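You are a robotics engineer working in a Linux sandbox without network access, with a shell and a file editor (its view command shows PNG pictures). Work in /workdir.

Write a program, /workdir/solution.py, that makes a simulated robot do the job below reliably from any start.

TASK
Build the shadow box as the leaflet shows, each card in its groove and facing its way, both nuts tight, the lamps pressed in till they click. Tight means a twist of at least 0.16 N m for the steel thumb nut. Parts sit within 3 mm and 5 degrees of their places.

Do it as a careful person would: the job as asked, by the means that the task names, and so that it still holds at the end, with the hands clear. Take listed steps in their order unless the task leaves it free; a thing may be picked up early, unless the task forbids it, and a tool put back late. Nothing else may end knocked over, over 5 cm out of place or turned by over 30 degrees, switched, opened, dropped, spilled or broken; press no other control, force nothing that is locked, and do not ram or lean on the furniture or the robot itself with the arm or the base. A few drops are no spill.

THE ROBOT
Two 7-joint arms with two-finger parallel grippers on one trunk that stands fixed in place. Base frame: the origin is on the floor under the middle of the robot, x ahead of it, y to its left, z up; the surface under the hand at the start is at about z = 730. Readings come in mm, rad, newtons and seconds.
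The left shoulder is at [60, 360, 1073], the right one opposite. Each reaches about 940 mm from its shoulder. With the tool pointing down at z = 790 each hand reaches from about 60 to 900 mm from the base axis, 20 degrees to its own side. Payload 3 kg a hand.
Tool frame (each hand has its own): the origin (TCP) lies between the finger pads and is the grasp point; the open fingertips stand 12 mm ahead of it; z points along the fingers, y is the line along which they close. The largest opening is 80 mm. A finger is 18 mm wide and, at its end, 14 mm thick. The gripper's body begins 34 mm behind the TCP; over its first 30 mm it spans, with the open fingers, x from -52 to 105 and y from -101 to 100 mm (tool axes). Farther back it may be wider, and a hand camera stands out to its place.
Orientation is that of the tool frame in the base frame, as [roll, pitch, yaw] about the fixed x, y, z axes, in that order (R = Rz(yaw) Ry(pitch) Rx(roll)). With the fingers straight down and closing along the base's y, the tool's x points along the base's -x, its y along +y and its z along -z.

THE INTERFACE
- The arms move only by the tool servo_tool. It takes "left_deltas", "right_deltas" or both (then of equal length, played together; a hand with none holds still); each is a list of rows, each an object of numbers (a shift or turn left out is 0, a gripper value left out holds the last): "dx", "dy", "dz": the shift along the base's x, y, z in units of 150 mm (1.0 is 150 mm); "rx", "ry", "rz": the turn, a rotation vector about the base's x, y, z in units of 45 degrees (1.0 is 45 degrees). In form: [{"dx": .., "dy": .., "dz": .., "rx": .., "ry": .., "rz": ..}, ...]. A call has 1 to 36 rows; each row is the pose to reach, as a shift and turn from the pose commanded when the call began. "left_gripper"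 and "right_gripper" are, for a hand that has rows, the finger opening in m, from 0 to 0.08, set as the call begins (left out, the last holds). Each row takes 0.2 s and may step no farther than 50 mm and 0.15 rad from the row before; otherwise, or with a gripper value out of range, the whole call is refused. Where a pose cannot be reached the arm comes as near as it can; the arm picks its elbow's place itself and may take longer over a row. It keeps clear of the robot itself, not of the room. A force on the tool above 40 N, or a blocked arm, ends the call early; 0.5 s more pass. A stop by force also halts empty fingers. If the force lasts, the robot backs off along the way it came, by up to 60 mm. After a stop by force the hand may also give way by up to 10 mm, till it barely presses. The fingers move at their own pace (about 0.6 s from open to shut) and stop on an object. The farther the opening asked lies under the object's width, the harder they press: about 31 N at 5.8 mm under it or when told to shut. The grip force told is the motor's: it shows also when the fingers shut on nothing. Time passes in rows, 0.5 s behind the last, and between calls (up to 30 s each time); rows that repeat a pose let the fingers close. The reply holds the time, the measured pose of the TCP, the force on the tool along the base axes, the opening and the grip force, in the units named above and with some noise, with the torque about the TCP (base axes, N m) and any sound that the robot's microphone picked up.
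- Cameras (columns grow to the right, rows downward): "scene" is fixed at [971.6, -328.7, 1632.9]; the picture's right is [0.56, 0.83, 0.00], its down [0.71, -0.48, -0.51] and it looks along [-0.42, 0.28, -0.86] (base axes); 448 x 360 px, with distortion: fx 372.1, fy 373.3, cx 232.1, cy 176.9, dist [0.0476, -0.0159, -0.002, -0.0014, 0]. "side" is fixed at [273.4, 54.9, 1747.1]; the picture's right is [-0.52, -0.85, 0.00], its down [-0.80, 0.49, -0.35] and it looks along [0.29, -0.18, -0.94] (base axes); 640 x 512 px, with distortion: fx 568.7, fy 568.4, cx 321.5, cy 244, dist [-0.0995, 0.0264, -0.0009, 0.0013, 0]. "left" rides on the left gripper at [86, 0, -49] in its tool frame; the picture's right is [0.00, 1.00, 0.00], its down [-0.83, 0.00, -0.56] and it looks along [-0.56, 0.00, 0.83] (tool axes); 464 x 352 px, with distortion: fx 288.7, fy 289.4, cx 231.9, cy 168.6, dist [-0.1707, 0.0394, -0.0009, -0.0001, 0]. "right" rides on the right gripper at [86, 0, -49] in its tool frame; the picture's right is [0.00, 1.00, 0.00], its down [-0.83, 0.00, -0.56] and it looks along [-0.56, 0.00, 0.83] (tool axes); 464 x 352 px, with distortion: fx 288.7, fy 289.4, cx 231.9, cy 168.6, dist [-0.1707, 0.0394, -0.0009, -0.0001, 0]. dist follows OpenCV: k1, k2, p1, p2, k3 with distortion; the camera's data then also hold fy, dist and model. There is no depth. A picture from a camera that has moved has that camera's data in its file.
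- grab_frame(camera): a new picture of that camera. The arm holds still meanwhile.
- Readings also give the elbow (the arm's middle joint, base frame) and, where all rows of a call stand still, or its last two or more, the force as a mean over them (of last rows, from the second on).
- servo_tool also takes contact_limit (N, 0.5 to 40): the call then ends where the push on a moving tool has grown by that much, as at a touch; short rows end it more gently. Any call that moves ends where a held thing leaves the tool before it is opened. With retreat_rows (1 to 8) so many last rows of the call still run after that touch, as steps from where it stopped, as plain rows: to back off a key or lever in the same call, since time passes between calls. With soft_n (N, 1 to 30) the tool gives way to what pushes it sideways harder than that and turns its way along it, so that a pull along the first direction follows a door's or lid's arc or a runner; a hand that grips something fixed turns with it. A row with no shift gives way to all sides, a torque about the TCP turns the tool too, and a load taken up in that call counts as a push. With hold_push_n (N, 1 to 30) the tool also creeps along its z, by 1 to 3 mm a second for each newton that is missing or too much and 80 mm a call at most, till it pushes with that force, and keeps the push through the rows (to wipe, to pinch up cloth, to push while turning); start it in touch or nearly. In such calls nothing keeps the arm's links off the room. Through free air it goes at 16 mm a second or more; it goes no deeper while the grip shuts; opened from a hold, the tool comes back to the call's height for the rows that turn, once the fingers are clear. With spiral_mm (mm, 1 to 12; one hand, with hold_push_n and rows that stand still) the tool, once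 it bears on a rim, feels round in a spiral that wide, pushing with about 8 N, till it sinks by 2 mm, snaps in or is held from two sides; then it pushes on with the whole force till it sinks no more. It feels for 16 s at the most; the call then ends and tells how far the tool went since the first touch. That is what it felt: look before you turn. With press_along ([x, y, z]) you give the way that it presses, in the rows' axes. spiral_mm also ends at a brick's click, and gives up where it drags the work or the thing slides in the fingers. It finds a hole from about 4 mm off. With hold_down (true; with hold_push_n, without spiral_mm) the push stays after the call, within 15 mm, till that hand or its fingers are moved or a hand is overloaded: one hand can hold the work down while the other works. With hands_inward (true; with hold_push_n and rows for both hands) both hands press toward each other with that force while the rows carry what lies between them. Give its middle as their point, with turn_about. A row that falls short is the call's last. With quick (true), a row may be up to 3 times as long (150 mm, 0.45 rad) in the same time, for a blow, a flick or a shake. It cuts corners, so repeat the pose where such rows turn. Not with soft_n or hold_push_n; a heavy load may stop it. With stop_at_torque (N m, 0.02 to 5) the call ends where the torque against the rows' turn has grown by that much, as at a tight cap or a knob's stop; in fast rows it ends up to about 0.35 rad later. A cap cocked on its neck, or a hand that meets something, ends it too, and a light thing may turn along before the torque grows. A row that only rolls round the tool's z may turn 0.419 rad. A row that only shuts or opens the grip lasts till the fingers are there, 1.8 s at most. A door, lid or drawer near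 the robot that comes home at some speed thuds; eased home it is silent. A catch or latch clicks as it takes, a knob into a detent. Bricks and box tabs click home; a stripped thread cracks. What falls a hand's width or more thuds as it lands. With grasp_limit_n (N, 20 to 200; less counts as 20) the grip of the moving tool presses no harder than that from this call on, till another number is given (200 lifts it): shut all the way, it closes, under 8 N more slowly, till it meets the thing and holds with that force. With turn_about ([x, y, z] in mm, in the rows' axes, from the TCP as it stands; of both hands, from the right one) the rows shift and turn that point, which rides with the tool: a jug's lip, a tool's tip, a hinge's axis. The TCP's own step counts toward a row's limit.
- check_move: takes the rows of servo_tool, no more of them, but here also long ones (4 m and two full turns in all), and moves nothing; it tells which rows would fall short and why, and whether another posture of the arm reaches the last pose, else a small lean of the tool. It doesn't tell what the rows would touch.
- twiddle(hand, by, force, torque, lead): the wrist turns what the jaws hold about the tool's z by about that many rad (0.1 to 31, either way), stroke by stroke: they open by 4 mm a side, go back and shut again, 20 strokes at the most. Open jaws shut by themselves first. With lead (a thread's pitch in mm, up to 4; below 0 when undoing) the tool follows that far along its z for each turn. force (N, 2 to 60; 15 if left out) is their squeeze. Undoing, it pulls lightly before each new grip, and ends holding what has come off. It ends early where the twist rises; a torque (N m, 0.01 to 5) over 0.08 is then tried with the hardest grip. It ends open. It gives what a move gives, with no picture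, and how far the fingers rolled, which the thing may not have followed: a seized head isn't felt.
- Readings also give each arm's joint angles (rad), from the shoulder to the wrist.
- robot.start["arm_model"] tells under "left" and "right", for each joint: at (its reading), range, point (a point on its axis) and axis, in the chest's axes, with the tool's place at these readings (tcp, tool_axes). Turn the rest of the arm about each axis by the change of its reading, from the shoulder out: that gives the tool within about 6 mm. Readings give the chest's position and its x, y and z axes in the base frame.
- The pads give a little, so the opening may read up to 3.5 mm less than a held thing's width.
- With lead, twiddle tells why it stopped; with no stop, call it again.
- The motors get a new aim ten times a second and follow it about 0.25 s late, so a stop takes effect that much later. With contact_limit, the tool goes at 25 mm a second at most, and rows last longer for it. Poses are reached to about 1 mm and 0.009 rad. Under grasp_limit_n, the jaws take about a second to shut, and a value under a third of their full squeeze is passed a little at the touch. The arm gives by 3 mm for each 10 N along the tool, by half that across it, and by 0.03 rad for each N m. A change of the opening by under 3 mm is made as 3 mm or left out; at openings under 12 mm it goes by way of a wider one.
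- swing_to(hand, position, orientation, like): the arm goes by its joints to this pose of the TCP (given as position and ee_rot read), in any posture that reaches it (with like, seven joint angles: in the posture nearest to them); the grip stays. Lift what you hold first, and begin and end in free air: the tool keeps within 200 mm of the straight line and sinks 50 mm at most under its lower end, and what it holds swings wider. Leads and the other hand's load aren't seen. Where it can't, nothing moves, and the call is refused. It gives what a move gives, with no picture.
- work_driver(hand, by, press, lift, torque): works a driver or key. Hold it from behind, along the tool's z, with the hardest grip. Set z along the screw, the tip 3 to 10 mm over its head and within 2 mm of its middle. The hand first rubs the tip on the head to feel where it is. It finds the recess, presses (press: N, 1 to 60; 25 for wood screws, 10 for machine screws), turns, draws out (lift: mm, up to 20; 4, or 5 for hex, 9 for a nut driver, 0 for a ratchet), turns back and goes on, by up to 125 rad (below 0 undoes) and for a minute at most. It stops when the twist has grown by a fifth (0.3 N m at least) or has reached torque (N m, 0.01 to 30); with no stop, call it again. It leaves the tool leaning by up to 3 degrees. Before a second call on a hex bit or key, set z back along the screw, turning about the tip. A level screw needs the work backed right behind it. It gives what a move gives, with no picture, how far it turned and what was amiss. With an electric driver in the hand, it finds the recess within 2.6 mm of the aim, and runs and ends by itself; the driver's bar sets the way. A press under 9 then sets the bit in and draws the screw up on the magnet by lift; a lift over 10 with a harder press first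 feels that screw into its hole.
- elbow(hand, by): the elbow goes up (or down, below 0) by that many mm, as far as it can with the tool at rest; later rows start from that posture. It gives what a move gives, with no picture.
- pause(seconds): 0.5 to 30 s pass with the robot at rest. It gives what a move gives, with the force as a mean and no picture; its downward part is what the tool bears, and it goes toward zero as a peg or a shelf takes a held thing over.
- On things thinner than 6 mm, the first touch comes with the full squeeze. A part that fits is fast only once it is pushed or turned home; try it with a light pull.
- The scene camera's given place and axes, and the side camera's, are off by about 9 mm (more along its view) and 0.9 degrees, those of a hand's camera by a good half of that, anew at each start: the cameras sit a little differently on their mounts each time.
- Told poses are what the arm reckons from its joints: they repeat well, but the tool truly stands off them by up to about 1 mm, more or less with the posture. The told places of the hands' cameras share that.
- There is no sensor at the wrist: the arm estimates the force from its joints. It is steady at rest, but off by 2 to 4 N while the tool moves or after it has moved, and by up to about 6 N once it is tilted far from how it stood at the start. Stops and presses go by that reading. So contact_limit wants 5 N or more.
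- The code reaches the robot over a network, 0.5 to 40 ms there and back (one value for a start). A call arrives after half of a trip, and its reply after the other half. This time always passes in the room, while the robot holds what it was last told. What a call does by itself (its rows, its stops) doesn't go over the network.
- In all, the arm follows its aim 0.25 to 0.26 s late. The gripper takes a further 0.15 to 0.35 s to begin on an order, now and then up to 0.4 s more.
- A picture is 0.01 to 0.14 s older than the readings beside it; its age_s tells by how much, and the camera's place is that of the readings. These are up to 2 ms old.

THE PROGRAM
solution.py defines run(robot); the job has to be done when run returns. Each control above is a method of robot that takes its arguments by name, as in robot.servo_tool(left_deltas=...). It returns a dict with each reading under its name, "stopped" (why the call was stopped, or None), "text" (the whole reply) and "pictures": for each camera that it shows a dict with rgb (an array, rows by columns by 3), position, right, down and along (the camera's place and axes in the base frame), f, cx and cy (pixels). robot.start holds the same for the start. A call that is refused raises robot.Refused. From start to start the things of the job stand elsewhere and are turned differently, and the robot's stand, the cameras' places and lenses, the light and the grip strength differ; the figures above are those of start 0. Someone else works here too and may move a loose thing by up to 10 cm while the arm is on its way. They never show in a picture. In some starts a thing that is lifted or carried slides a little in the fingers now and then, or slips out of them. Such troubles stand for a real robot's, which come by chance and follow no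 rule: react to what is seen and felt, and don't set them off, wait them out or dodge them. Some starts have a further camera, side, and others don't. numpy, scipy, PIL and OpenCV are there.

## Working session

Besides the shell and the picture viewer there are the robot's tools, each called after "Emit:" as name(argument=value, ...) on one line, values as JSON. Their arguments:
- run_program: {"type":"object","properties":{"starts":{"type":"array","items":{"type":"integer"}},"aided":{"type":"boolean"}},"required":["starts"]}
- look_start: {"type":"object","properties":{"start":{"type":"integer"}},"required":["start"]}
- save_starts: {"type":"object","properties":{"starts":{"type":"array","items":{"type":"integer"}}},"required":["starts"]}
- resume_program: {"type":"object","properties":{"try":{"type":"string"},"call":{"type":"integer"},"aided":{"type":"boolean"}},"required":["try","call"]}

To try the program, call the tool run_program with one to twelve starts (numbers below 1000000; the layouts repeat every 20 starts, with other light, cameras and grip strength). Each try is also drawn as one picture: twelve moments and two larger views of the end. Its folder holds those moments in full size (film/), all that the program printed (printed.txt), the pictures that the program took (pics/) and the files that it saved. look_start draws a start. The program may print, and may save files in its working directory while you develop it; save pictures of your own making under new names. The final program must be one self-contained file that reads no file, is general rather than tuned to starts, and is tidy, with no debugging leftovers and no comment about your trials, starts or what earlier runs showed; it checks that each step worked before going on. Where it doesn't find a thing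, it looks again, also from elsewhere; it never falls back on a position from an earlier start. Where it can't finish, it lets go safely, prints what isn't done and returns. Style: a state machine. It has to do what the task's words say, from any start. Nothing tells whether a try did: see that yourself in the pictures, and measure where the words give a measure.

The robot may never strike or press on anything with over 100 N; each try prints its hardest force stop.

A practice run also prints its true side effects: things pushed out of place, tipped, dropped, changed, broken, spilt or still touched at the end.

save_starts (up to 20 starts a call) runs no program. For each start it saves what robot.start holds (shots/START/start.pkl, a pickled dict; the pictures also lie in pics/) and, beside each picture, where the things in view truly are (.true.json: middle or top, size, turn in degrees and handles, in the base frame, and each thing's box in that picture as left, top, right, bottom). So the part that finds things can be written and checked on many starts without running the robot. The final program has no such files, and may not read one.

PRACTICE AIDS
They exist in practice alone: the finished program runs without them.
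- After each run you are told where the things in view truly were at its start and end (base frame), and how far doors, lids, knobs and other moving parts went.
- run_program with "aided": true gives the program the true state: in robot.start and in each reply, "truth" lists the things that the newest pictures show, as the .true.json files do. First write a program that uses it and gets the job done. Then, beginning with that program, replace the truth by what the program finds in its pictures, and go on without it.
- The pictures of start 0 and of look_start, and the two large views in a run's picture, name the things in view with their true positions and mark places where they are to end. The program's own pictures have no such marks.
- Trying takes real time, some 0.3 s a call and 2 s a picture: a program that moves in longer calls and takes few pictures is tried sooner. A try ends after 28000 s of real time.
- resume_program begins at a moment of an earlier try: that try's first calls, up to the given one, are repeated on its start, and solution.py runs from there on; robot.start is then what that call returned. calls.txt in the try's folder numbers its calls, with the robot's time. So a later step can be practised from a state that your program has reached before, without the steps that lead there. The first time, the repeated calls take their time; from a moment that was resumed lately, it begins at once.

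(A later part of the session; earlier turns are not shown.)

```bash
cd /workdir; cat src/d2_parts.py src/d3_cards.py
```

```text
# ---------------------------------------------------------------- finding the loose parts

class Part:
    """A nut, or a lamp on its side: 'at' is the middle of the nut or of the lamp's head, 'yaw' the stem's way."""

    def __init__(self, kind, at, yaw=0.0, score=0.0):
        self.kind, self.at, self.yaw, self.score = kind, vec(*at[:2], 0), yaw, score

    def solids(self):
        if self.kind == 'nut':
            return [solid(*self.at[:2], 0, 0, 13, radius=12.5)]
        stem = self.at + 17.5 * heading(self.yaw)
        return [solid(*self.at[:2], 10, 11, 22, self.yaw), solid(*stem[:2], 7.5, 0, 16, self.yaw, 5)]


def part_solids(parts):
    return [block for part in parts for block in part.solids()]


def circle(count):
    angles = np.linspace(0, 2 * np.pi, count, endpoint=False)
    return np.c_[np.cos(angles), np.sin(angles), 0 * angles]


def shifts(reach, step):
    ticks = np.arange(-reach, reach + step / 2, step)
    return plane(ticks, ticks, 0).reshape(-1, 3)


def contrast(view, image, points, normals, moves, width, cap):
    """For each move of an outline and each of its points, by how much the image is higher outside than inside."""
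    outside, inside = (view.project(points + side * width * normals + moves[:, None]) for side in (1, -1))
    free = View.pick(view.free, outside) * View.pick(view.free, inside)
    return np.tanh((View.pick(image, outside) - View.pick(image, inside)) / cap) * free


def fit_hole(view, middle, radius, reach):
    """The middle of a dark, level hole near a point, and how clear it is (up to 1)."""
    ring = circle(24)
    for span, step, width in ((reach, 0.75, 1.8), (0.8, 0.1, 1.2)):
        moves = shifts(span, step)
        score = contrast(view, view.light, middle + radius * ring, ring, moves, width, 0.8)
        best = score.mean(1).argmax()
        middle = middle + moves[best]
    return middle, np.sort(score[best])[:12].mean()


def fit_nut(view, at):
    middle, score = fit_hole(view, vec(*at[:2], 13), 3.25, 2.25)
    return Part('nut', middle, 0.0, score)


def lamp_outlines(view, at, yaw):
    """Points and outward normals on the outlines of a lamp's head and stem, at the height of its axis."""
    ring, hulls, outlines = circle(20)[:, [2, 0, 1]], [], []
    for sections in (((-10, 10), (-8.5, 11), (10, 11)), ((10, 4.75), (25.5, 4.75), (28.7, 3.3), (30, 0))):
        body = Frame(*at[:2], 11, yaw).outward(np.vstack([radius * ring + vec(x, 0, 0) for x, radius in sections]))
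        rays = body - view.position
        flat = view.position + rays * (11 - view.position[2]) / rays[:, 2:]
        hulls.append(cv2.convexHull(flat[:, :2].astype(np.float32))[:, 0])
    for hull, other in zip(hulls, hulls[::-1]):
        loop = np.r_[hull, hull[:1]].astype(float)
        run = np.r_[0, np.linalg.norm(np.diff(loop, axis=0), axis=1).cumsum()]
        points = np.stack([np.interp(np.linspace(0, run[-1], 32, endpoint=False), run, c) for c in loop.T], 1)
        tangents = np.roll(points, -1, 0) - np.roll(points, 1, 0)
        normals = np.c_[tangents[:, 1], -tangents[:, 0], np.zeros(32)] / np.linalg.norm(tangents, axis=1)[:, None]
        own = np.array([cv2.pointPolygonTest(other, tuple(p), True) < -1 for p in points])
        own |= ~own.any()
        outlines.append((np.c_[points, np.full(32, 11.0)][own], normals[own]))
    return outlines


def fit_lamp(view, at):
    """The lamp whose dark head lies near a point."""
    best = Part('lamp', at, 0.0, -1.0)
    for turn, turn_step, reach, step, width in ((180, 10, 6, 2, 3.0), (10, 2.5, 2, 0.5, 1.5), (2, 1, 0.5, 0.25, 1.2)):
        moves, rough, best = shifts(reach, step), best, Part('lamp', at, 0.0, -1.0)
        for yaw in rough.yaw + np.arange(-turn, turn + 0.1, turn_step):
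            head, stem = lamp_outlines(view, rough.at, yaw)
            score = (contrast(view, view.light, *head, moves, width, 0.5).mean(1)
                     - contrast(view, view.cream, *stem, moves, width, 0.7).mean(1)) / 2
            if score.max() > best.score:
                best = Part('lamp', rough.at + moves[score.argmax()], wrap(yaw), score.max())
    return best


def beyond(image, way):
    """A map of what lies a step away from each cell."""
    return np.roll(image, tuple(-np.round(way[:2]).astype(int)), (0, 1))


def disc(radius):
    return cv2.getStructuringElement(cv2.MORPH_ELLIPSE, (2 * radius + 1, 2 * radius + 1))


def hole_map(light):
    """High where a dark spot has a lighter ring all round it."""
    return np.min([beyond(light, 7.5 * way) for way in circle(8)], 0) - light


def lamp_map(light, cream):
    """High where a dark head has a cream stem on some side."""
    head, scores = cv2.dilate(light, disc(4)), []
    light, cream = (cv2.GaussianBlur(image, (0, 0), 1.5) for image in (light, cream))
    for along in circle(24):
        across = vec(-along[1], along[0], 0)
        board = np.mean([beyond(light, 18 * way) for way in (across, -across, -along)], 0)
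        stem = beyond(cream, 21 * along) - np.maximum(*(beyond(cream, 21 * along + k * across) for k in (11, -11)))
        scores.append(np.sqrt(np.clip(board - head, 0, 2) * np.clip(stem, 0, 2)))
    return np.max(scores, 0)


def find_parts(views, solids):
    """The nuts and lamps that lie on the board in these views, the clearest first."""
    grid = plane(np.arange(-216, 198), np.arange(-346, 347), 12)
    on_board = np.pad(np.ones(np.subtract(grid.shape[:2], 60)), 30)
    holes, lamps, weights = [], [], []
    for view in views:
        pixels = view.project(grid)
        light = cv2.GaussianBlur(View.pick(view.light, pixels), (0, 0), 1.1)
        free = (View.pick(view.beside(solids), pixels) > 0.999).astype(np.uint8)
        distance = np.linalg.norm(grid - view.position, axis=-1)
        steep = (view.position[2] - 12) / distance
        holes.append(hole_map(light))
        lamps.append(lamp_map(light, View.pick(view.cream, pixels)))
        weights.append(on_board * cv2.erode(free, disc(8)) * (steep > 0.55) * (200 * steep / distance) ** 4)
    weights, guesses, parts = np.array(weights), [], []
    for fit, images, least in ((fit_lamp, lamps, 0.15), (fit_nut, holes, 0.08)):
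        answer = ((weights * images).sum(0) / np.maximum(weights.sum(0), 0.02)).astype(np.float32)
        for _ in range(8):
            i, j = np.unravel_index(answer.argmax(), answer.shape)
            if answer[i, j] < least:
                break
            cv2.circle(answer, (int(j), int(i)), 15, 0, -1)
            guesses.append(fit(views[weights[:, i, j].argmax()], grid[i, j]))
    for part in sorted(guesses, key=lambda guess: -guess.score):
        if part.score > 0.47 and distance_to(part.at, solids + part_solids(parts)) > 3:
            parts.append(part)
    return parts


# The lamp holes and the stud holes: x, y and radius.
LID_HOLES = np.array([(55.5, 35, 5), (55.5, -35, 5), (0, 76.5, 3.7), (0, -76.5, 3.7)])


def lid_solids(lid):
    return [solid(*lid.origin[:2], 74, 85, 6, lid.yaw), solid(*lid.outward([-5, 0, 0])[:2], 9, 31, 24, lid.yaw)]


def fit_lid(view, lid, reach, holes=LID_HOLES):
    """Moves a lid's frame (on its top face) onto its holes; returns it with the number of holes that agree."""
    found = [fit_hole(view, lid.outward([x, y, 0]), radius, reach) for x, y, radius in holes]
    clear = np.array([score > 0.2 for _, score in found])
    if not clear.any():
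        return lid, 0
    model, seen = holes[clear, :2] @ [1, 1j], np.array([at for at, _ in found])[clear, :2] @ [1, 1j]
    turn = ((seen - seen.mean()) * np.conj(model - model.mean())).sum() + np.exp(1j * np.radians(lid.yaw))
    turn /= abs(turn)
    middle = seen.mean() - turn * model.mean()
    agreeing = (np.abs(middle + turn * model - seen) < 1.5).sum()
    return Frame(middle.real, middle.imag, lid.origin[2], np.degrees(np.angle(turn))), agreeing


def find_lid(views, solids):
    """The frame of the lid where it lies on the board, or None."""
    xs, ys, reach = np.arange(-260, 260, 3.0), np.arange(-420, 200, 3.0), np.arange(-135, 136, 3.0)
    pixels = [view.project(plane(xs, ys, 6)) for view in views]
    free = [View.pick(view.beside(solids), p) for view, p in zip(views, pixels)]
    wood = sum(View.pick(wood_map(view), p) * f for view, p, f in zip(views, pixels, free)) / np.maximum(sum(free), 1)
    guesses = []
    for yaw in range(0, 180, 3):
        edge = (np.abs(Frame(yaw=yaw).inward(plane(reach, reach, 0))[..., :2]) - vec(73, 84)).max(-1)
        inside, rim = edge < 0, (edge > 0) & (edge < 12)
        score = cv2.filter2D(wood, -1, inside / inside.sum() - 0.5 * rim / rim.sum(), borderType=cv2.BORDER_CONSTANT)
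        score[(np.abs(xs) > 130)[:, None] | (ys < -290)] = 0
        i, j = np.unravel_index(score.argmax(), score.shape)
        guesses.append((score[i, j], xs[i], ys[j], yaw))
    _, x, y, yaw = max(guesses)
    views = sorted(views, key=lambda view: np.linalg.norm(view.position - vec(x, y, 0)))
    for view, turn in itertools.product(views, (0, 180, 90, 270)):
        lid, agreeing = fit_lid(view, Frame(x, y, 6, yaw + turn), 9)
        if agreeing >= 3:
            return lid
    return None


# ---------------------------------------------------------------- telling the cards apart

# In the order of the leaflet, back groove first. A tint holds the logarithms of brightness, red over
# green and blue over green, less their means over the eight cards.
CARD_TINTS = {'blue card': (-0.52, -0.35, 0.64), 'gold card': (0.23, 0.34, -0.77), 'grey card': (0.19, 0.08, 0.11),
              'teal card': (-0.26, -1.05, 0.11), 'green card': (-0.35, -0.67, -0.31), 'red card': (-0.70, 1.46, 0.13),
              'white card': (0.70, 0.11, 0.01), 'pane': (0.70, 0.07, 0.08)}
GROOVES = dict(zip(CARD_TINTS, np.arange(35.0, -64, -14)))
SLOTS, RACK_Y = np.arange(-143.0, 110, 36), 215.0

# The height of a card's plain top bar when it stands in the rack and in its groove.
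BAR_IN_RACK, BAR_IN_GROOVE = 93.0, 103.0


class Card:
    """A card's place in the rack and the tint it shows there."""

    def __init__(self, x, tint):
        self.x, self.y, self.tint, self.handled = x, RACK_Y, tint, False

    def shows(self, views, x, y, z):
        """Whether most views see the card's top bar at a place. A deep colour changes more with the light."""
        alike = tint_gap(band_tints(views, x, y, z), self.tint) < 0.3 + (self.tint[1:] ** 2).sum() / 4
        return alike.sum() > len(alike) / 2

    def find_in_slot(self, views):
        """Whether the card is seen in its slot, where it may lean a little; notes how far along the slot it stands."""
        _, x, y = max(match_side_bars(views, self.x + lean, self.y) for lean in range(-4, 5))
        if not self.shows(views, x, y, BAR_IN_RACK):
            return False
        self.y = y
        return True


def tint_of(rgb):
    red, green, blue = np.moveaxis(np.log(rgb + 2), -1, 0)
    return np.stack([(red + green + blue) / 3, red - green, blue - green], -1)


def band_tints(views, x, y, z):
    """The tints seen along a level band of an upright card; one row for each view that sees it well."""
    points = plane([x], y + np.arange(-52, 53, 4), z)[0] + vec(0, 0, 1) * np.array([-2, 0, 2])[:, None, None]
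    rows = []
    for view in views:
        toward = view.position - points[1].mean(0)
        rgb, free = view.sample(points + vec(np.sign(toward[0]), 0, 0))
        if free.mean() > 0.5 and 0.15 < abs(toward[0]) / toward[2] < 2:
            rows.append(tint_of(np.median(rgb[free], 0)))
    return np.array(rows).reshape(-1, 3)


def tint_gap(first, second):
    return np.linalg.norm((first - second) * vec(0.25, 1, 1), axis=-1)


def match_cards(views):
    """The cards in the rack by their names; None where they cannot be told apart."""
    rows = [band_tints(views, x, RACK_Y, BAR_IN_RACK) for x in SLOTS]
    if not all(map(len, rows)):
        return None
    tints = np.array([row.mean(0) for row in rows])
    gaps = tint_gap(np.array(list(CARD_TINTS.values()))[:, None], tints - tints.mean(0))
    cards, slots = linear_sum_assignment(gaps ** 2)
    if gaps[cards, slots].max() > 0.6:
        return None
    return {name: Card(SLOTS[k], tints[k]) for name, k in zip(CARD_TINTS, slots)}


def match_side_bars(views, x, y):
    """The best score for a card in the rack with its top at x, and that card's x and y.

    Its side bars have the tint of its top bar, and what flanks them has not.
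    """
    ys, out = y + np.arange(-110, 110.1, 0.5), np.abs(np.arange(-74, 74.1, 0.5))
    bars, flanks = np.abs(out - 63.5) < 3.5, np.abs(np.abs(out - 63.5) - 7.5) < 2
    score = 0
    for view in views:
        face = x + np.sign(view.position[0] - x)
        rgb, free = view.sample(np.concatenate([plane([face], ys, BAR_IN_RACK + up) for up in range(-18, 3, 2)]))
        tints = tint_of(cv2.GaussianBlur(rgb, (0, 0), 1.0))
        unlike = np.tanh(tint_gap(tints[:5], np.median(tints[-3:, 140:-140], (0, 1))) / 0.3)
        score += np.correlate(np.where(free[:5], unlike, 0.5).mean(0), flanks / flanks.sum() - bars / bars.sum())
    return score.max(), x, ys[len(out) // 2 + score.argmax()]
```

```bash
cd /workdir; cat src/e_space.py src/f_grasp.py
```

```text
# ---------------------------------------------------------------- room for the hand

def box_edges(x, y, z, spacing=7.0):
    ticks = [np.linspace(a, b, int(abs(b - a) / spacing) + 2) for a, b in (x, y, z)]
    points = np.stack(np.meshgrid(*ticks, indexing='ij'), -1).reshape(-1, 3)
    return points[((points == vec(x[0], y[0], z[0])) | (points == vec(x[1], y[1], z[1]))).sum(1) >= 2]


def finger_points(opening):
    half = opening / 2
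    return np.vstack([box_edges(x, (side * (half + y[0]), side * (half + y[1])), z, 5) for side in (1, -1)
                      for x, y, z in (((-9, 9), (0, 14), (-8, 12)), ((-10, 10), (10, 26), (-34, -22)))])


def body_points():
    """The gripper's body, its camera and the wrist, in tool axes."""
    outline = np.array([(28, -91), (71, -65), (94, -49), (106, -67), (83, -82)], float)
    camera = [(x, y, z) for a, b in zip(outline, outline[1:]) for x, z in np.linspace(a, b, 5) for y in (-13, 0, 13)]
    wrist = [(44 * np.cos(a), 44 * np.sin(a), z) for a in np.linspace(0, 2 * np.pi, 16, endpoint=False)
             for z in np.linspace(-107, -250, 7)]
    blocks = [box_edges((-20, 20), (-103, 103), (-107, -34), 10), box_edges((-7, 7), (-103, 103), (-34, -34), 10),
              box_edges((-52, -28), (-16, 16), (-80, -44)), box_edges((-30, 30), (-90, 90), (-150, -110), 20)]
    return np.vstack([*blocks, camera, wrist])


BODY = body_points()


def solid(x, y, half_x, half_y, top, yaw=0.0, radius=0.0):
    """An upright block on the board, with its outline grown by a radius."""
    return Frame(x, y, top, yaw), vec(half_x, half_y), radius


FIXTURES = [
    solid(0, 0, 74, 85, LID_TOP), solid(-5, 0, 9, 31, HANDLE_TOP),                     # the case with its lid
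    solid(0, 0, 83, 26, 8), solid(0, 0, 26, 94, 8),                                    # the cleats round it
    solid(0, 76.5, 0, 0, 131, radius=13), solid(0, -76.5, 0, 0, 131, radius=13),       # the studs with their nuts
    solid(-17, 152.5, 159, 8, 30), solid(-17, 277.5, 159, 8, 30),                      # the rails of the rack
    solid(-106, -220, 0, 0, 22, radius=12), solid(-106, -280, 0, 0, 22, radius=12),    # two wooden cups
    solid(0, -640, 300, 305, 25), solid(166, -640, 25, 300, 50)]                       # the work beside the board
CARDS_IN_RACK = solid(-17, 215, 128, 69, 100)


def distance_to(points, solids):
    """How far each point stands off the solids and the leaflet."""
    x, y, z = np.moveaxis(points, -1, 0)
    gap = np.maximum.reduce([(169 + 0.577 * z - x) * 0.866, np.abs(y) - 210, z - 265])
    for frame, half, radius in solids:
        local = frame.inward(points)
        out = np.abs(local[..., :2]) - half
        beside = np.linalg.norm(np.maximum(out, 0), axis=-1) + np.minimum(out.max(-1), 0) - radius
        gap = np.minimum(gap, np.maximum(beside, local[..., 2]))
    return gap


def hand_room(pose, opening, solids):
    """The least gap round the hand at a pose; the way straight up from it is at least as free."""
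    axes = attitude(pose)
    body, fingers = BODY @ axes.T + pose[:3], finger_points(opening) @ axes.T + pose[:3]
    return min(distance_to(np.r_[body, fingers], solids).min(), body[:, 2].min() + 4)


def reachable(arm, pose, solids, least=0.1):
    """Whether the joints reach a pose with ease, with the forearm clear of everything."""
    joints = arm.joints(pose)
    if arm.linkage.margin(joints) < least:
        return False
    _, _, points, axes = arm.linkage.forward(joints)
    forearm = arm.frame.inward(np.r_[np.linspace(points[3], points[5], 5), points[5] + np.outer((-85, 85), axes[5])])
    return min(distance_to(forearm, solids).min(), forearm[:, 2].min()) > 68


def route(arm, pose, solids, level):
    """Waypoints to a pose: straight up to a level, across, straight down. None if there is no way."""
    start = arm.goal
    if np.abs(pose - start).max() < 2:
        return [pose]
    outward = (start[:2] + pose[:2]) / 2 - arm.frame.inward(arm.linkage.shoulder)[:2]
    comfort = outward * (520 / np.linalg.norm(outward) - 1)
    for rise, detour in itertools.product((0, 50, 100), (None, 0, 0.5, 1)):
        way = [at_height(end, max(end[2], level + rise)) for end in (start, pose)]
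        if detour is not None:
            middle = (way[0] + way[1]) / 2
            way.insert(1, make_pose(middle[:3] + detour * vec(*comfort, 0), middle[3]))
        between = [p for a, b in zip(way, way[1:]) for p in np.linspace(a, b, 7)[1:-1]] + way[1:]
        if all(hand_room(p, 80, solids) > 10 and reachable(arm, p, solids, 0.05) for p in between):
            return way + [pose]
    return None


# ---------------------------------------------------------------- planning grasps

# The heights at which the hand travels, and how far over a thing's underside it grips.
LEVEL, CARD_LEVEL = 185.0, 236.0
LOW_GRIP, CARD_GRIP = 14.0, 92.0
LAMP_TILT = 45.0
SORTING_PLACE = vec(60, -215, 0)


class Grasp:
    """A way to take a thing.

    It holds the arm and its pose, the thing's width, the opening beforehand, the level to carry at,
    and how far the fingers reach down over the thing.
    """

    def __init__(self, arm, pose, width, opening, level=LEVEL, overlap=12.0):
        self.arm, self.pose, self.width, self.opening = arm, arm.unwound(pose), width, opening
        self.level, self.overlap = level, overlap

    def at(self, pose):
        return Grasp(self.arm, pose, self.width, self.opening, self.level, self.overlap)

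    def room(self, solids):
        return hand_room(self.pose, self.opening, solids)

    def straddles(self, part):
        """Whether the open fingers come down beside a part without touching it."""
        fingers = finger_points(self.opening) @ attitude(self.pose).T + self.pose[:3]
        return distance_to(fingers, part.solids()).min() > 1.5

    def in_reach(self, solids):
        return all(reachable(self.arm, pose, solids) for pose in (self.pose, at_height(self.pose, self.level)))

    def fits(self, solids, room=3.0):
        return self.room(solids) >= room and self.in_reach(solids)


def low_pose(at, yaw, pitch):
    """The pose with the pads round a point and the fingertips just over the board."""
    tilt = np.radians(abs(pitch))
    pose = make_pose(vec(*at[:2], 2 + 12 * np.cos(tilt) + 9 * np.sin(tilt)), yaw, pitch)
    return shifted(pose, -3 * attitude(pose)[:, 2] * vec(1, 1, 0))


def working_grasps(arm, part):
    """Grasps from which a part goes straight into the box.

    A nut is taken upright. A lamp is taken leaning over its head, so that its stem points down
    once the hand leans as far the other way.
    """
    if part.kind == 'lamp':
        return [Grasp(arm, low_pose(part.at, part.yaw + 180, LAMP_TILT), 22, 34)]
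    return [Grasp(arm, low_pose(part.at, yaw, 0), 25, 37) for yaw in range(0, 360, 10)]


def other_grasps(arm, part):
    """Grasps that are only good for moving a part into the open, each with what speaks against it.

    A lamp may be taken end to end, by its head or by its stem.
    """
    if part.kind == 'nut':
        ways = [(0, turn, 25, 37, 0) for turn in range(0, 360, 10)]
    else:
        ways = [(10, side + skew, 40, 50 + abs(skew) / 4, 6 + abs(skew) / 4)
                for side in (90, -90) for skew in (0, 18, -18)]
        ways += [(along, end + skew, width, opening + abs(skew) / 4, cost + abs(skew) / 6)
                 for along, width, opening, cost in ((0, 22, 34, 0), (0, 22, 29, 2.5), (6, 22, 31, 3), (22, 9.5, 19, 4),
                                                     (22, 9.5, 29, 4.5), (27, 9.5, 19, 6))
                 for end in (0, 180) for skew in (0, 15, -15, 30, -30, 42, -42)]
    choices = [(Grasp(arm, low_pose(part.at + along * heading(part.yaw), part.yaw + turn, pitch), width, opening),
                cost + abs(pitch) / 12)
               for along, turn, width, opening, cost in ways for pitch in (0, 12, -12, 24, -24, -32, 35, 45, 50)]
    return [(grasp, cost) for grasp, cost in choices if grasp.straddles(part)]


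def best_grasp(choices, solids):
    rooms = [grasp.room(solids) for grasp, _ in choices]
    for k in np.argsort([cost - min(room, 10) for room, (_, cost) in zip(rooms, choices)], kind='stable'):
        if rooms[k] >= 2 and choices[k][0].in_reach(solids):
            return choices[k][0]
    return None


def plan_grasp(arms, part, solids, failed=()):
    """The best grasp on a part, or None, and whether the part can go straight into the box from it.

    A grasp that is like two of the failed poses is left out.
    """
    def best(choices):
        return best_grasp([(grasp, cost) for grasp, cost in choices
                           if sum(np.abs(grasp.pose - pose).max() < 14 for pose in failed) < 2], solids)

    for arm in arms:
        grasp = best((way, abs(way.pose[3] - arm.middle_yaw(way.pose)) / 90) for way in working_grasps(arm, part))
        if grasp and grasp.room(solids) >= 5:
            return grasp, True
        grasp = best(other_grasps(arm, part))
        if grasp:
            return grasp, False
    return None, False


def easy_to_take(arms, part, solids):
    grasp, _ = plan_grasp(arms, part, solids)
    return grasp is not None and grasp.room(solids) >= 4


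def plan_set_down(grasp, part, worker, solids):
    """A free place for a held part, if may be one where the worker can take it for the box.

    Returns the release and the part as it will lie.
    """
    in_hand = 90 * np.round((part.yaw - grasp.pose[3]) / 90)
    offset = (part.at - grasp.pose[:3]) @ about_z(grasp.pose[3])
    places = plane(np.arange(-160, 121, 20), np.arange(-295, 66, 20), 0).reshape(-1, 3)
    places = sorted(places[distance_to(places, solids) > 40], key=lambda place: np.linalg.norm(place - SORTING_PLACE))
    second_best = []
    for place, turn in itertools.product(places, (0, -30, 30, -60, 60, 180, 150, -150, -90, 90, 120, -120)):
        moved = Part(part.kind, place, 105 + turn)
        yaw = moved.yaw - in_hand
        release = grasp.at(make_pose(place - about_z(yaw) @ offset, yaw, grasp.pose[4]))
        if release.fits(solids, 8):
            if any(second.fits(solids, 8) for second in working_grasps(worker, moved)):
                return release, moved
            second_best.append((release, moved))
    return second_best[0] if second_best else (None, None)


def card_grasp(arm, card):
    """The grasp on a card's top bar. The hand keeps this yaw, so the card goes in facing as it stood in the rack."""
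    pose = vec(card.x, card.y, CARD_GRIP, 90 if arm.side == 'right' else -90, 0, 0)
    return Grasp(arm, pose, width=2, opening=20, level=CARD_LEVEL, overlap=20)


def lid_grasp(arm, lid, side):
    return Grasp(arm, lid.pose_outward(vec(-5, 0, LOW_GRIP, side, 0, 0)), 16, 36)


def outline(frame, half_x, half_y):
    return frame.outward(box_edges((-half_x, half_x), (-half_y, half_y), (0, 0)))


def plan_lid_move(grasp, lid, solids):
    """A release that leaves the lid clear of the way out of the gap, and the lid as it will lie."""
    for x, yaw in itertools.product((60, 80, 40, 20, 0), (90, -90)):
        place = Frame(x, -250, 6, yaw)
        release = lid_grasp(grasp.arm, place, grasp.pose[3] - lid.yaw)
        if distance_to(outline(place, 73, 84) - vec(0, 0, 5), solids).min() > 4 and release.fits(solids):
            return release, place
    return None, None


def plan_stroke(arm, part, solids):
    """The poses of a stroke with a card that pushes a part out of the gap between the case and the leaflet.

    The card is wider than the gap, so it stands slantwise, and the part drifts toward its trailing end.
    That end runs along the case and close round its corner. Where there is no room to start like that,
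    the part is first pushed a little way with the opposite slant.
    """
    for slant, track in ((-53, [(127, 200), (127, -85), (118, -105), (118, -142), (85, -146), (61, -164)]),
                         (53, [(127, 200), (127, -40)])):
        back, track = heading(slant + 90)[:2], np.array(track, float)
        behind = 5 + max((block.outward(box_corners((-x, x), (-y, y), [0]))[:, :2] @ back).max() + radius
                         for block, (x, y), radius in part.solids())
        start = [np.interp(-behind, -track @ back, values) for values in track.T]
        stroke = [arm.unwound(vec(*point, CARD_GRIP + 7.5, slant % 180, 0, 0))
                  for point in (start, *track[track @ back < behind])]
        edge = outline(Frame(*start, 8.5, slant), 68, 1)
        if len(stroke) > 1 and distance_to(edge, solids).min() > 0 and all(reachable(arm, p, solids) for p in stroke):
            return stroke
    return None


def plan_lamp_entry(grasp, part, socket, solids):
    """The pose at which a held lamp stands upright with its stem 12 mm deep in a socket."""
    head = (part.at + vec(0, 0, 11) - grasp.pose[:3]) @ attitude(grasp.pose)
    choices = []
    for yaw in range(0, 360, 5):
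        pose = make_pose(socket + vec(0, 0, 18), yaw, -LAMP_TILT)
        choices.append((grasp.at(shifted(pose, -attitude(pose) @ head)), abs(wrap(yaw - 115)) / 30))
    return best_grasp(choices, solids)


def plan_view(arm, target, distance, yaw, pitch, solids):
    """A pose in reach that looks at a point, as near to the wanted way of looking as may be."""
    changes = itertools.product((0, 20, -20, 45, -45, 90, -90, 135, -135, 180), (0, -8, 8, -16, 16, -24), (0, 50, 100))
    for turn, lift, farther in sorted(changes, key=lambda c: abs(c[0]) / 20 + abs(c[1]) / 6 + c[2] / 30):
        pose = arm.unwound(viewpoint(target, distance + farther, yaw + turn, pitch + lift))
        if hand_room(pose, 80, solids) > 22 and Grasp(arm, pose, 0, 80, max(pose[2], LEVEL)).in_reach(solids):
            return pose
    return None
```

```bash
cd /workdir; sed -n 1,300p src/g_job.py
```

```text
# ---------------------------------------------------------------- the job

STUDS = {'right nut': (0, -76.5), 'left nut': (0, 76.5)}
SOCKETS = {'left lamp': (55.5, 35), 'right lamp': (55.5, -35)}
NUT_TORQUE, LAMP_PUSH = 0.3, 30.0

# Ways of looking: the point looked at, the distance, the yaw (for the right hand) and the pitch.
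CASE_VIEWS = [((0, 0, 90), 235, yaw, pitch) for yaw, pitch in
              ((-60, 20), (-25, -8), (10, 25), (45, -5), (80, 22), (115, 0), (150, 20), (185, -5))]
CASE_VIEWS += [((122, 0, 10), 320, 90, 34), ((40, -130, 10), 320, 90, 34), ((-130, -30, 10), 320, 0, 34)]
RACK_VIEWS = [((-80, 215, 90), 230, 0, 10), ((60, 215, 90), 230, 0, 10), ((-17, 215, 100), 270, -90, 30)]
BOARD_VIEWS = [((122, 0, 10), 320, 90, 34), ((70, -200, 10), 320, 90, 34), ((-110, -210, 10), 320, 0, 34),
               ((-130, 0, 10), 320, 0, 34), ((-20, 130, 10), 320, 0, 34)]

# How far before a card the camera stands to look at it.
CARD_VIEWS = 55, 80, 105

# Where to go on after trouble in a state; a state that is not listed is tried again.
AFTER_TROUBLE = {'move_lid': 'survey', 'rake': 'survey',
                 'take_card': 'check_card', 'insert_card': 'check_card',
                 'take_lid': 'check_lid', 'place_lid': 'check_lid', 'take_part': 'survey', 'move_part': 'survey',
                 'start_nut': 'check_stud', 'tighten_nut': 'check_stud', 'insert_lamp': 'press_lamp'}


class Job:
    """The state machine. A state is a method that does one step, checks it and returns the next state."""

    def __init__(self, robot):
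        self.robot = robot
        self.arms = self.right, self.left = Arm(robot, 'right'), Arm(robot, 'left')
        self.to_do = [*GROOVES, 'lid', *STUDS, *SOCKETS]
        self.cards, self.parts, self.lid, self.case = {}, [], None, Frame()
        self.at_work, self.held, self.part = None, None, None
        self.tries, self.failed_grasps = collections.Counter(), []

    def run(self, state):
        while state:
            try:
                state = state()
            except (Trouble, self.robot.Refused) as trouble:
                print(f'{state.__name__}: {trouble}')
                state = self.recover(state)
        print('Not done: ' + ', '.join(self.to_do) if self.to_do else 'The shadow box is built.')

    def count(self, name):
        """Counts a try at something for the item in hand; returns how many came before it."""
        key = name, len(self.to_do)
        self.tries[key] += 1
        return self.tries[key] - 1

    def recover(self, state):
        """Puts back what is held, lifts the hand clear and chooses where to go on."""
        if self.held and self.holding():
            with only_reported(self.robot):
                self.set_down(self.held)
        with only_reported(self.robot):
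            self.lift_clear()
        if state == self.finish:
            return None
        if self.count('trouble') >= 9:
            return self.finish
        return getattr(self, AFTER_TROUBLE.get(state.__name__, state.__name__))

    def choose(self):
        if not self.to_do:
            return self.finish
        if self.to_do[0] in GROOVES:
            return self.take_card
        return self.take_lid if self.to_do[0] == 'lid' else self.take_part

    def done(self):
        print(f'The {self.to_do.pop(0)} is in place.')

    def finish(self):
        self.lift_clear()
        self.park()
        return None

    # ------------------------------------------------------------ common moves

    def large_solids(self, without=None):
        """Everything that stands on the board but the loose nuts and lamps."""
        solids = FIXTURES + [solid(*at, 0, 0, LAMP_TOP + 1, radius=12) for name, at in SOCKETS.items()
                             if name not in self.to_do]
        if 'pane' in self.to_do:
            solids.append(CARDS_IN_RACK)
        if self.lid not in (None, without):
            solids += lid_solids(self.lid)
        return solids

    def solids(self, without=None):
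        return self.large_solids(without) + part_solids(part for part in self.parts if part is not without)

    def go(self, arm, pose, grip=None):
        """Takes a hand over everything to a pose, with the other one out of the way."""
        if self.at_work is not arm:
            self.park()
        self.at_work = arm
        way = route(arm, pose, self.solids(), self.held.level if self.held else LEVEL)
        if way is None:
            raise Trouble(f'there is no free way for the {arm.side} hand')
        arm.move(*way, grip=grip)
        arm.raise_elbow()

    def park(self):
        arm = self.at_work
        if arm:
            self.go(arm, arm.frame.pose_inward(arm.rest))
        self.at_work = None

    def look(self, arm, target, distance, yaw, pitch):
        """A list with the view of a point; it is empty if no pose in reach shows that point."""
        pose = plan_view(arm, vec(*target), distance, yaw, pitch, self.solids())
        if pose is None:
            return []
        with contextlib.suppress(OutOfReach):
            self.go(arm, pose, grip=80)
        return [arm.picture()]

    def look_round(self, arm, ways, turn=0):
        mirror = -1 if arm is self.left else 1
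        views = [view for target, distance, yaw, pitch in ways
                 for view in self.look(arm, target, distance, mirror * yaw + turn, pitch)]
        if not views:
            raise Trouble(f'the {arm.side} hand reaches no place to look from')
        return views

    def holding(self):
        return max(0.3, self.held.width - 4.5) < self.held.arm.width < self.held.opening - 3

    def check_hold(self):
        if not self.holding():
            raise Trouble(f'the fingers stand {self.held.arm.width:.1f} mm apart on a thing of {self.held.width} mm')

    def grip(self, grasp):
        arm = grasp.arm
        self.go(arm, raised(grasp.pose, 30), grip=grasp.opening)
        if arm.blocked(grasp.pose, 8, 5):
            raise Trouble('the fingers met something on their way down')
        self.held = grasp
        arm.set_grip(0)
        self.check_hold()

    def lift(self):
        """Lifts what is gripped. The pads give more where only their tips still hold it."""
        arm, pose, gripped = self.held.arm, self.held.pose, self.held.arm.width
        arm.move(raised(pose, 30), step=10)
        arm.move(at_height(pose, self.held.level))
        self.check_hold()
        if arm.width < 0.75 * gripped:
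            raise Trouble('what is held has slid to the fingertips')

    def take(self, grasp):
        self.grip(grasp)
        self.lift()

    def lower(self, pose, sideways, slack, step):
        """Lowers what is held to a pose. Where it meets something too early, it tries again a little to each side."""
        arm = self.held.arm
        for steps in sorted(range(-5, 6), key=abs):
            goal = shifted(pose, steps * sideways)
            if steps:
                arm.move(raised(arm.goal, 4), at_height(goal, arm.goal[2] + 4))
            arm.blocked(goal, 7, step)
            self.check_hold()
            if arm.pose[2] < pose[2] + slack:
                return
        raise Trouble('what is held does not go down to its place')

    def set_down(self, release):
        """Lowers what is held till it rests, which is early by as much as it has slid in the fingers."""
        self.go(release.arm, raised(release.pose, 30 + release.overlap))
        self.lower(release.pose, 1.2 * attitude(release.pose)[:, 1], release.overlap, 5)
        self.lift_clear()

    def lift_clear(self, opening=None):
        """Lets go of what is held and goes straight up."""
        arm = self.at_work
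        if self.held:
            arm.set_grip(opening or self.held.opening)
        self.held = None
        if arm and arm.goal[2] < LEVEL:
            arm.move(at_height(arm.goal, LEVEL))

    def over_case(self, at, z):
        """The right hand's easiest upright pose over a point of the case."""
        pose = make_pose(self.case.outward([*at, z]))
        return make_pose(pose[:3], self.right.middle_yaw(pose))

    def feel_top(self, at, expected):
        """The height of what stands at a point of the case, felt with shut fingers; None if there is nothing."""
        arm, pose = self.right, self.over_case(at, expected + 12)
        self.go(arm, raised(pose, 22), grip=0)
        return arm.pose[2] - 12 if arm.blocked(raised(pose, -7), 7, 2) else None

    # ------------------------------------------------------------ finding things

    def find_case(self):
        for arm in self.arms:
            arm.move(at_height(arm.goal, arm.rest[2]), arm.rest)
        views = []
        for pose in ((400, -60, 1130, 0, 0, 0), (450, -60, 1150, 0, 22, 0), (450, 200, 1150, 0, 12, 0),
                     (450, -200, 1150, 0, 12, 0)):
            self.left.move(vec(*pose))
            views.append(self.left.picture())
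            frame, score = find_board(views)
            if len(views) > 1 and score > 0.6:
                self.left.frame = self.right.frame = frame
                self.at_work = self.left
                return self.measure_left
        raise Trouble('the case is not in sight')

    def calibrate(self, arm):
        """Finds the case exactly, and with it how the hand's camera sits on its mount."""
        views = self.look_round(arm, CASE_VIEWS, 12 * self.count(arm.side))
        rough, _ = find_board([view.place(Frame(), arm.mount_error) for view in views])
        frame, mount_error, share = calibrate(views, rough, arm.mount_error)
        if share < 0.7 or np.linalg.norm(frame.origin - arm.frame.origin) > 30:
            raise Trouble('the edges of the case are not clear')
        arm.frame, arm.mount_error = frame, mount_error

    def measure_left(self):
        self.calibrate(self.left)
        self.right.frame = self.left.frame
        return self.read_rack

    def read_rack(self):
        self.cards = match_cards(self.look_round(self.left, RACK_VIEWS, -20 * self.count('rack')))
        if not self.cards:
            raise Trouble('the cards in the rack cannot be told apart')
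        return self.measure_right

    def measure_right(self):
        self.calibrate(self.right)
        return self.survey

    def measure_case(self):
        """Finds where the case has got to between its cleats."""
        arm = self.right
        views = self.look_round(arm, CASE_VIEWS[2:7], 12 * self.count('case'))
        spread = vec(2, 2, 0.3, 1, 0, 0, 0, 0, 0, 0)
        frame, _, share = fit_edges(views, case_edges(), arm.frame, arm.mount_error, spread, (6, 3, 2, 2))
        if share < 0.6:
            raise Trouble('the edges of the case are not clear')
        self.case = Frame(*arm.frame.inward(frame.origin)[:2], 0, frame.yaw - arm.frame.yaw)
        return self.survey if self.to_do[0] == 'lid' else self.choose

    def survey(self):
        """Looks over the board for the lid and for the nuts and lamps that are still loose."""
        wanted = collections.Counter(name.split()[1] for name in self.to_do if name in STUDS or name in SOCKETS)
        self.parts, self.lid = [], None
        views = []
        for turn in (0, 70, -70):
            views += self.look_round(self.right, BOARD_VIEWS, turn)
            if 'lid' in self.to_do:
                self.lid = self.lid or find_lid(views, self.large_solids())
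            found = find_parts(views, self.large_solids())
            self.parts = [part for kind in wanted for part in [p for p in found if p.kind == kind][:wanted[kind]]]
            if len(self.parts) == sum(wanted.values()) and (self.lid or 'lid' not in self.to_do):
                break
        return self.clear_gap if 'pane' in self.to_do else self.choose

    def look_closely(self, part):
        views = self.look(self.right, part.at + vec(0, 0, 11), 190, self.right.goal[3], 34)
        found = find_parts(views, self.large_solids()) if views else []
        near = [seen for seen in found if seen.kind == part.kind and np.linalg.norm(seen.at - part.at) < 20]
        if not near:
            raise Trouble(f'the {part.kind} is not where it was')
        part.at, part.yaw = near[0].at, near[0].yaw

    # ------------------------------------------------------------ parts behind the case

    def clear_gap(self):
        """Sees to parts that lie where no hand fits, while there is a card to push them out with."""
        for part in sorted(self.parts, key=lambda part: part.at[1]):
            if part.at[0] > 20 and not easy_to_take(self.arms, part, FIXTURES) and self.count('rake') < 6:
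                self.part = part
                way_out = plane(np.arange(0, 161, 10), np.arange(-165, -99, 10), 0)
                in_the_way = self.lid and distance_to(way_out, lid_solids(self.lid)).min() < 0
                return self.move_lid if in_the_way else self.rake
        return self.choose

    def move_lid(self):
        """Lays the lid aside, clear of the gap's mouth."""
        grasp = self.aim_at_lid()
        release, lid = plan_lid_move(grasp, self.lid, self.solids(self.lid))
        if release:
            self.pick_lid(grasp)
            self.set_down(release)
            self.lid = lid
        return self.rake

    def rake(self):
        """Borrows the nearest card, pushes a part along the gap with it and puts it back."""
        arm = self.right
        self.look_closely(self.part)
        stroke = plan_stroke(arm, self.part, self.solids(self.part))
        if stroke is None:
```

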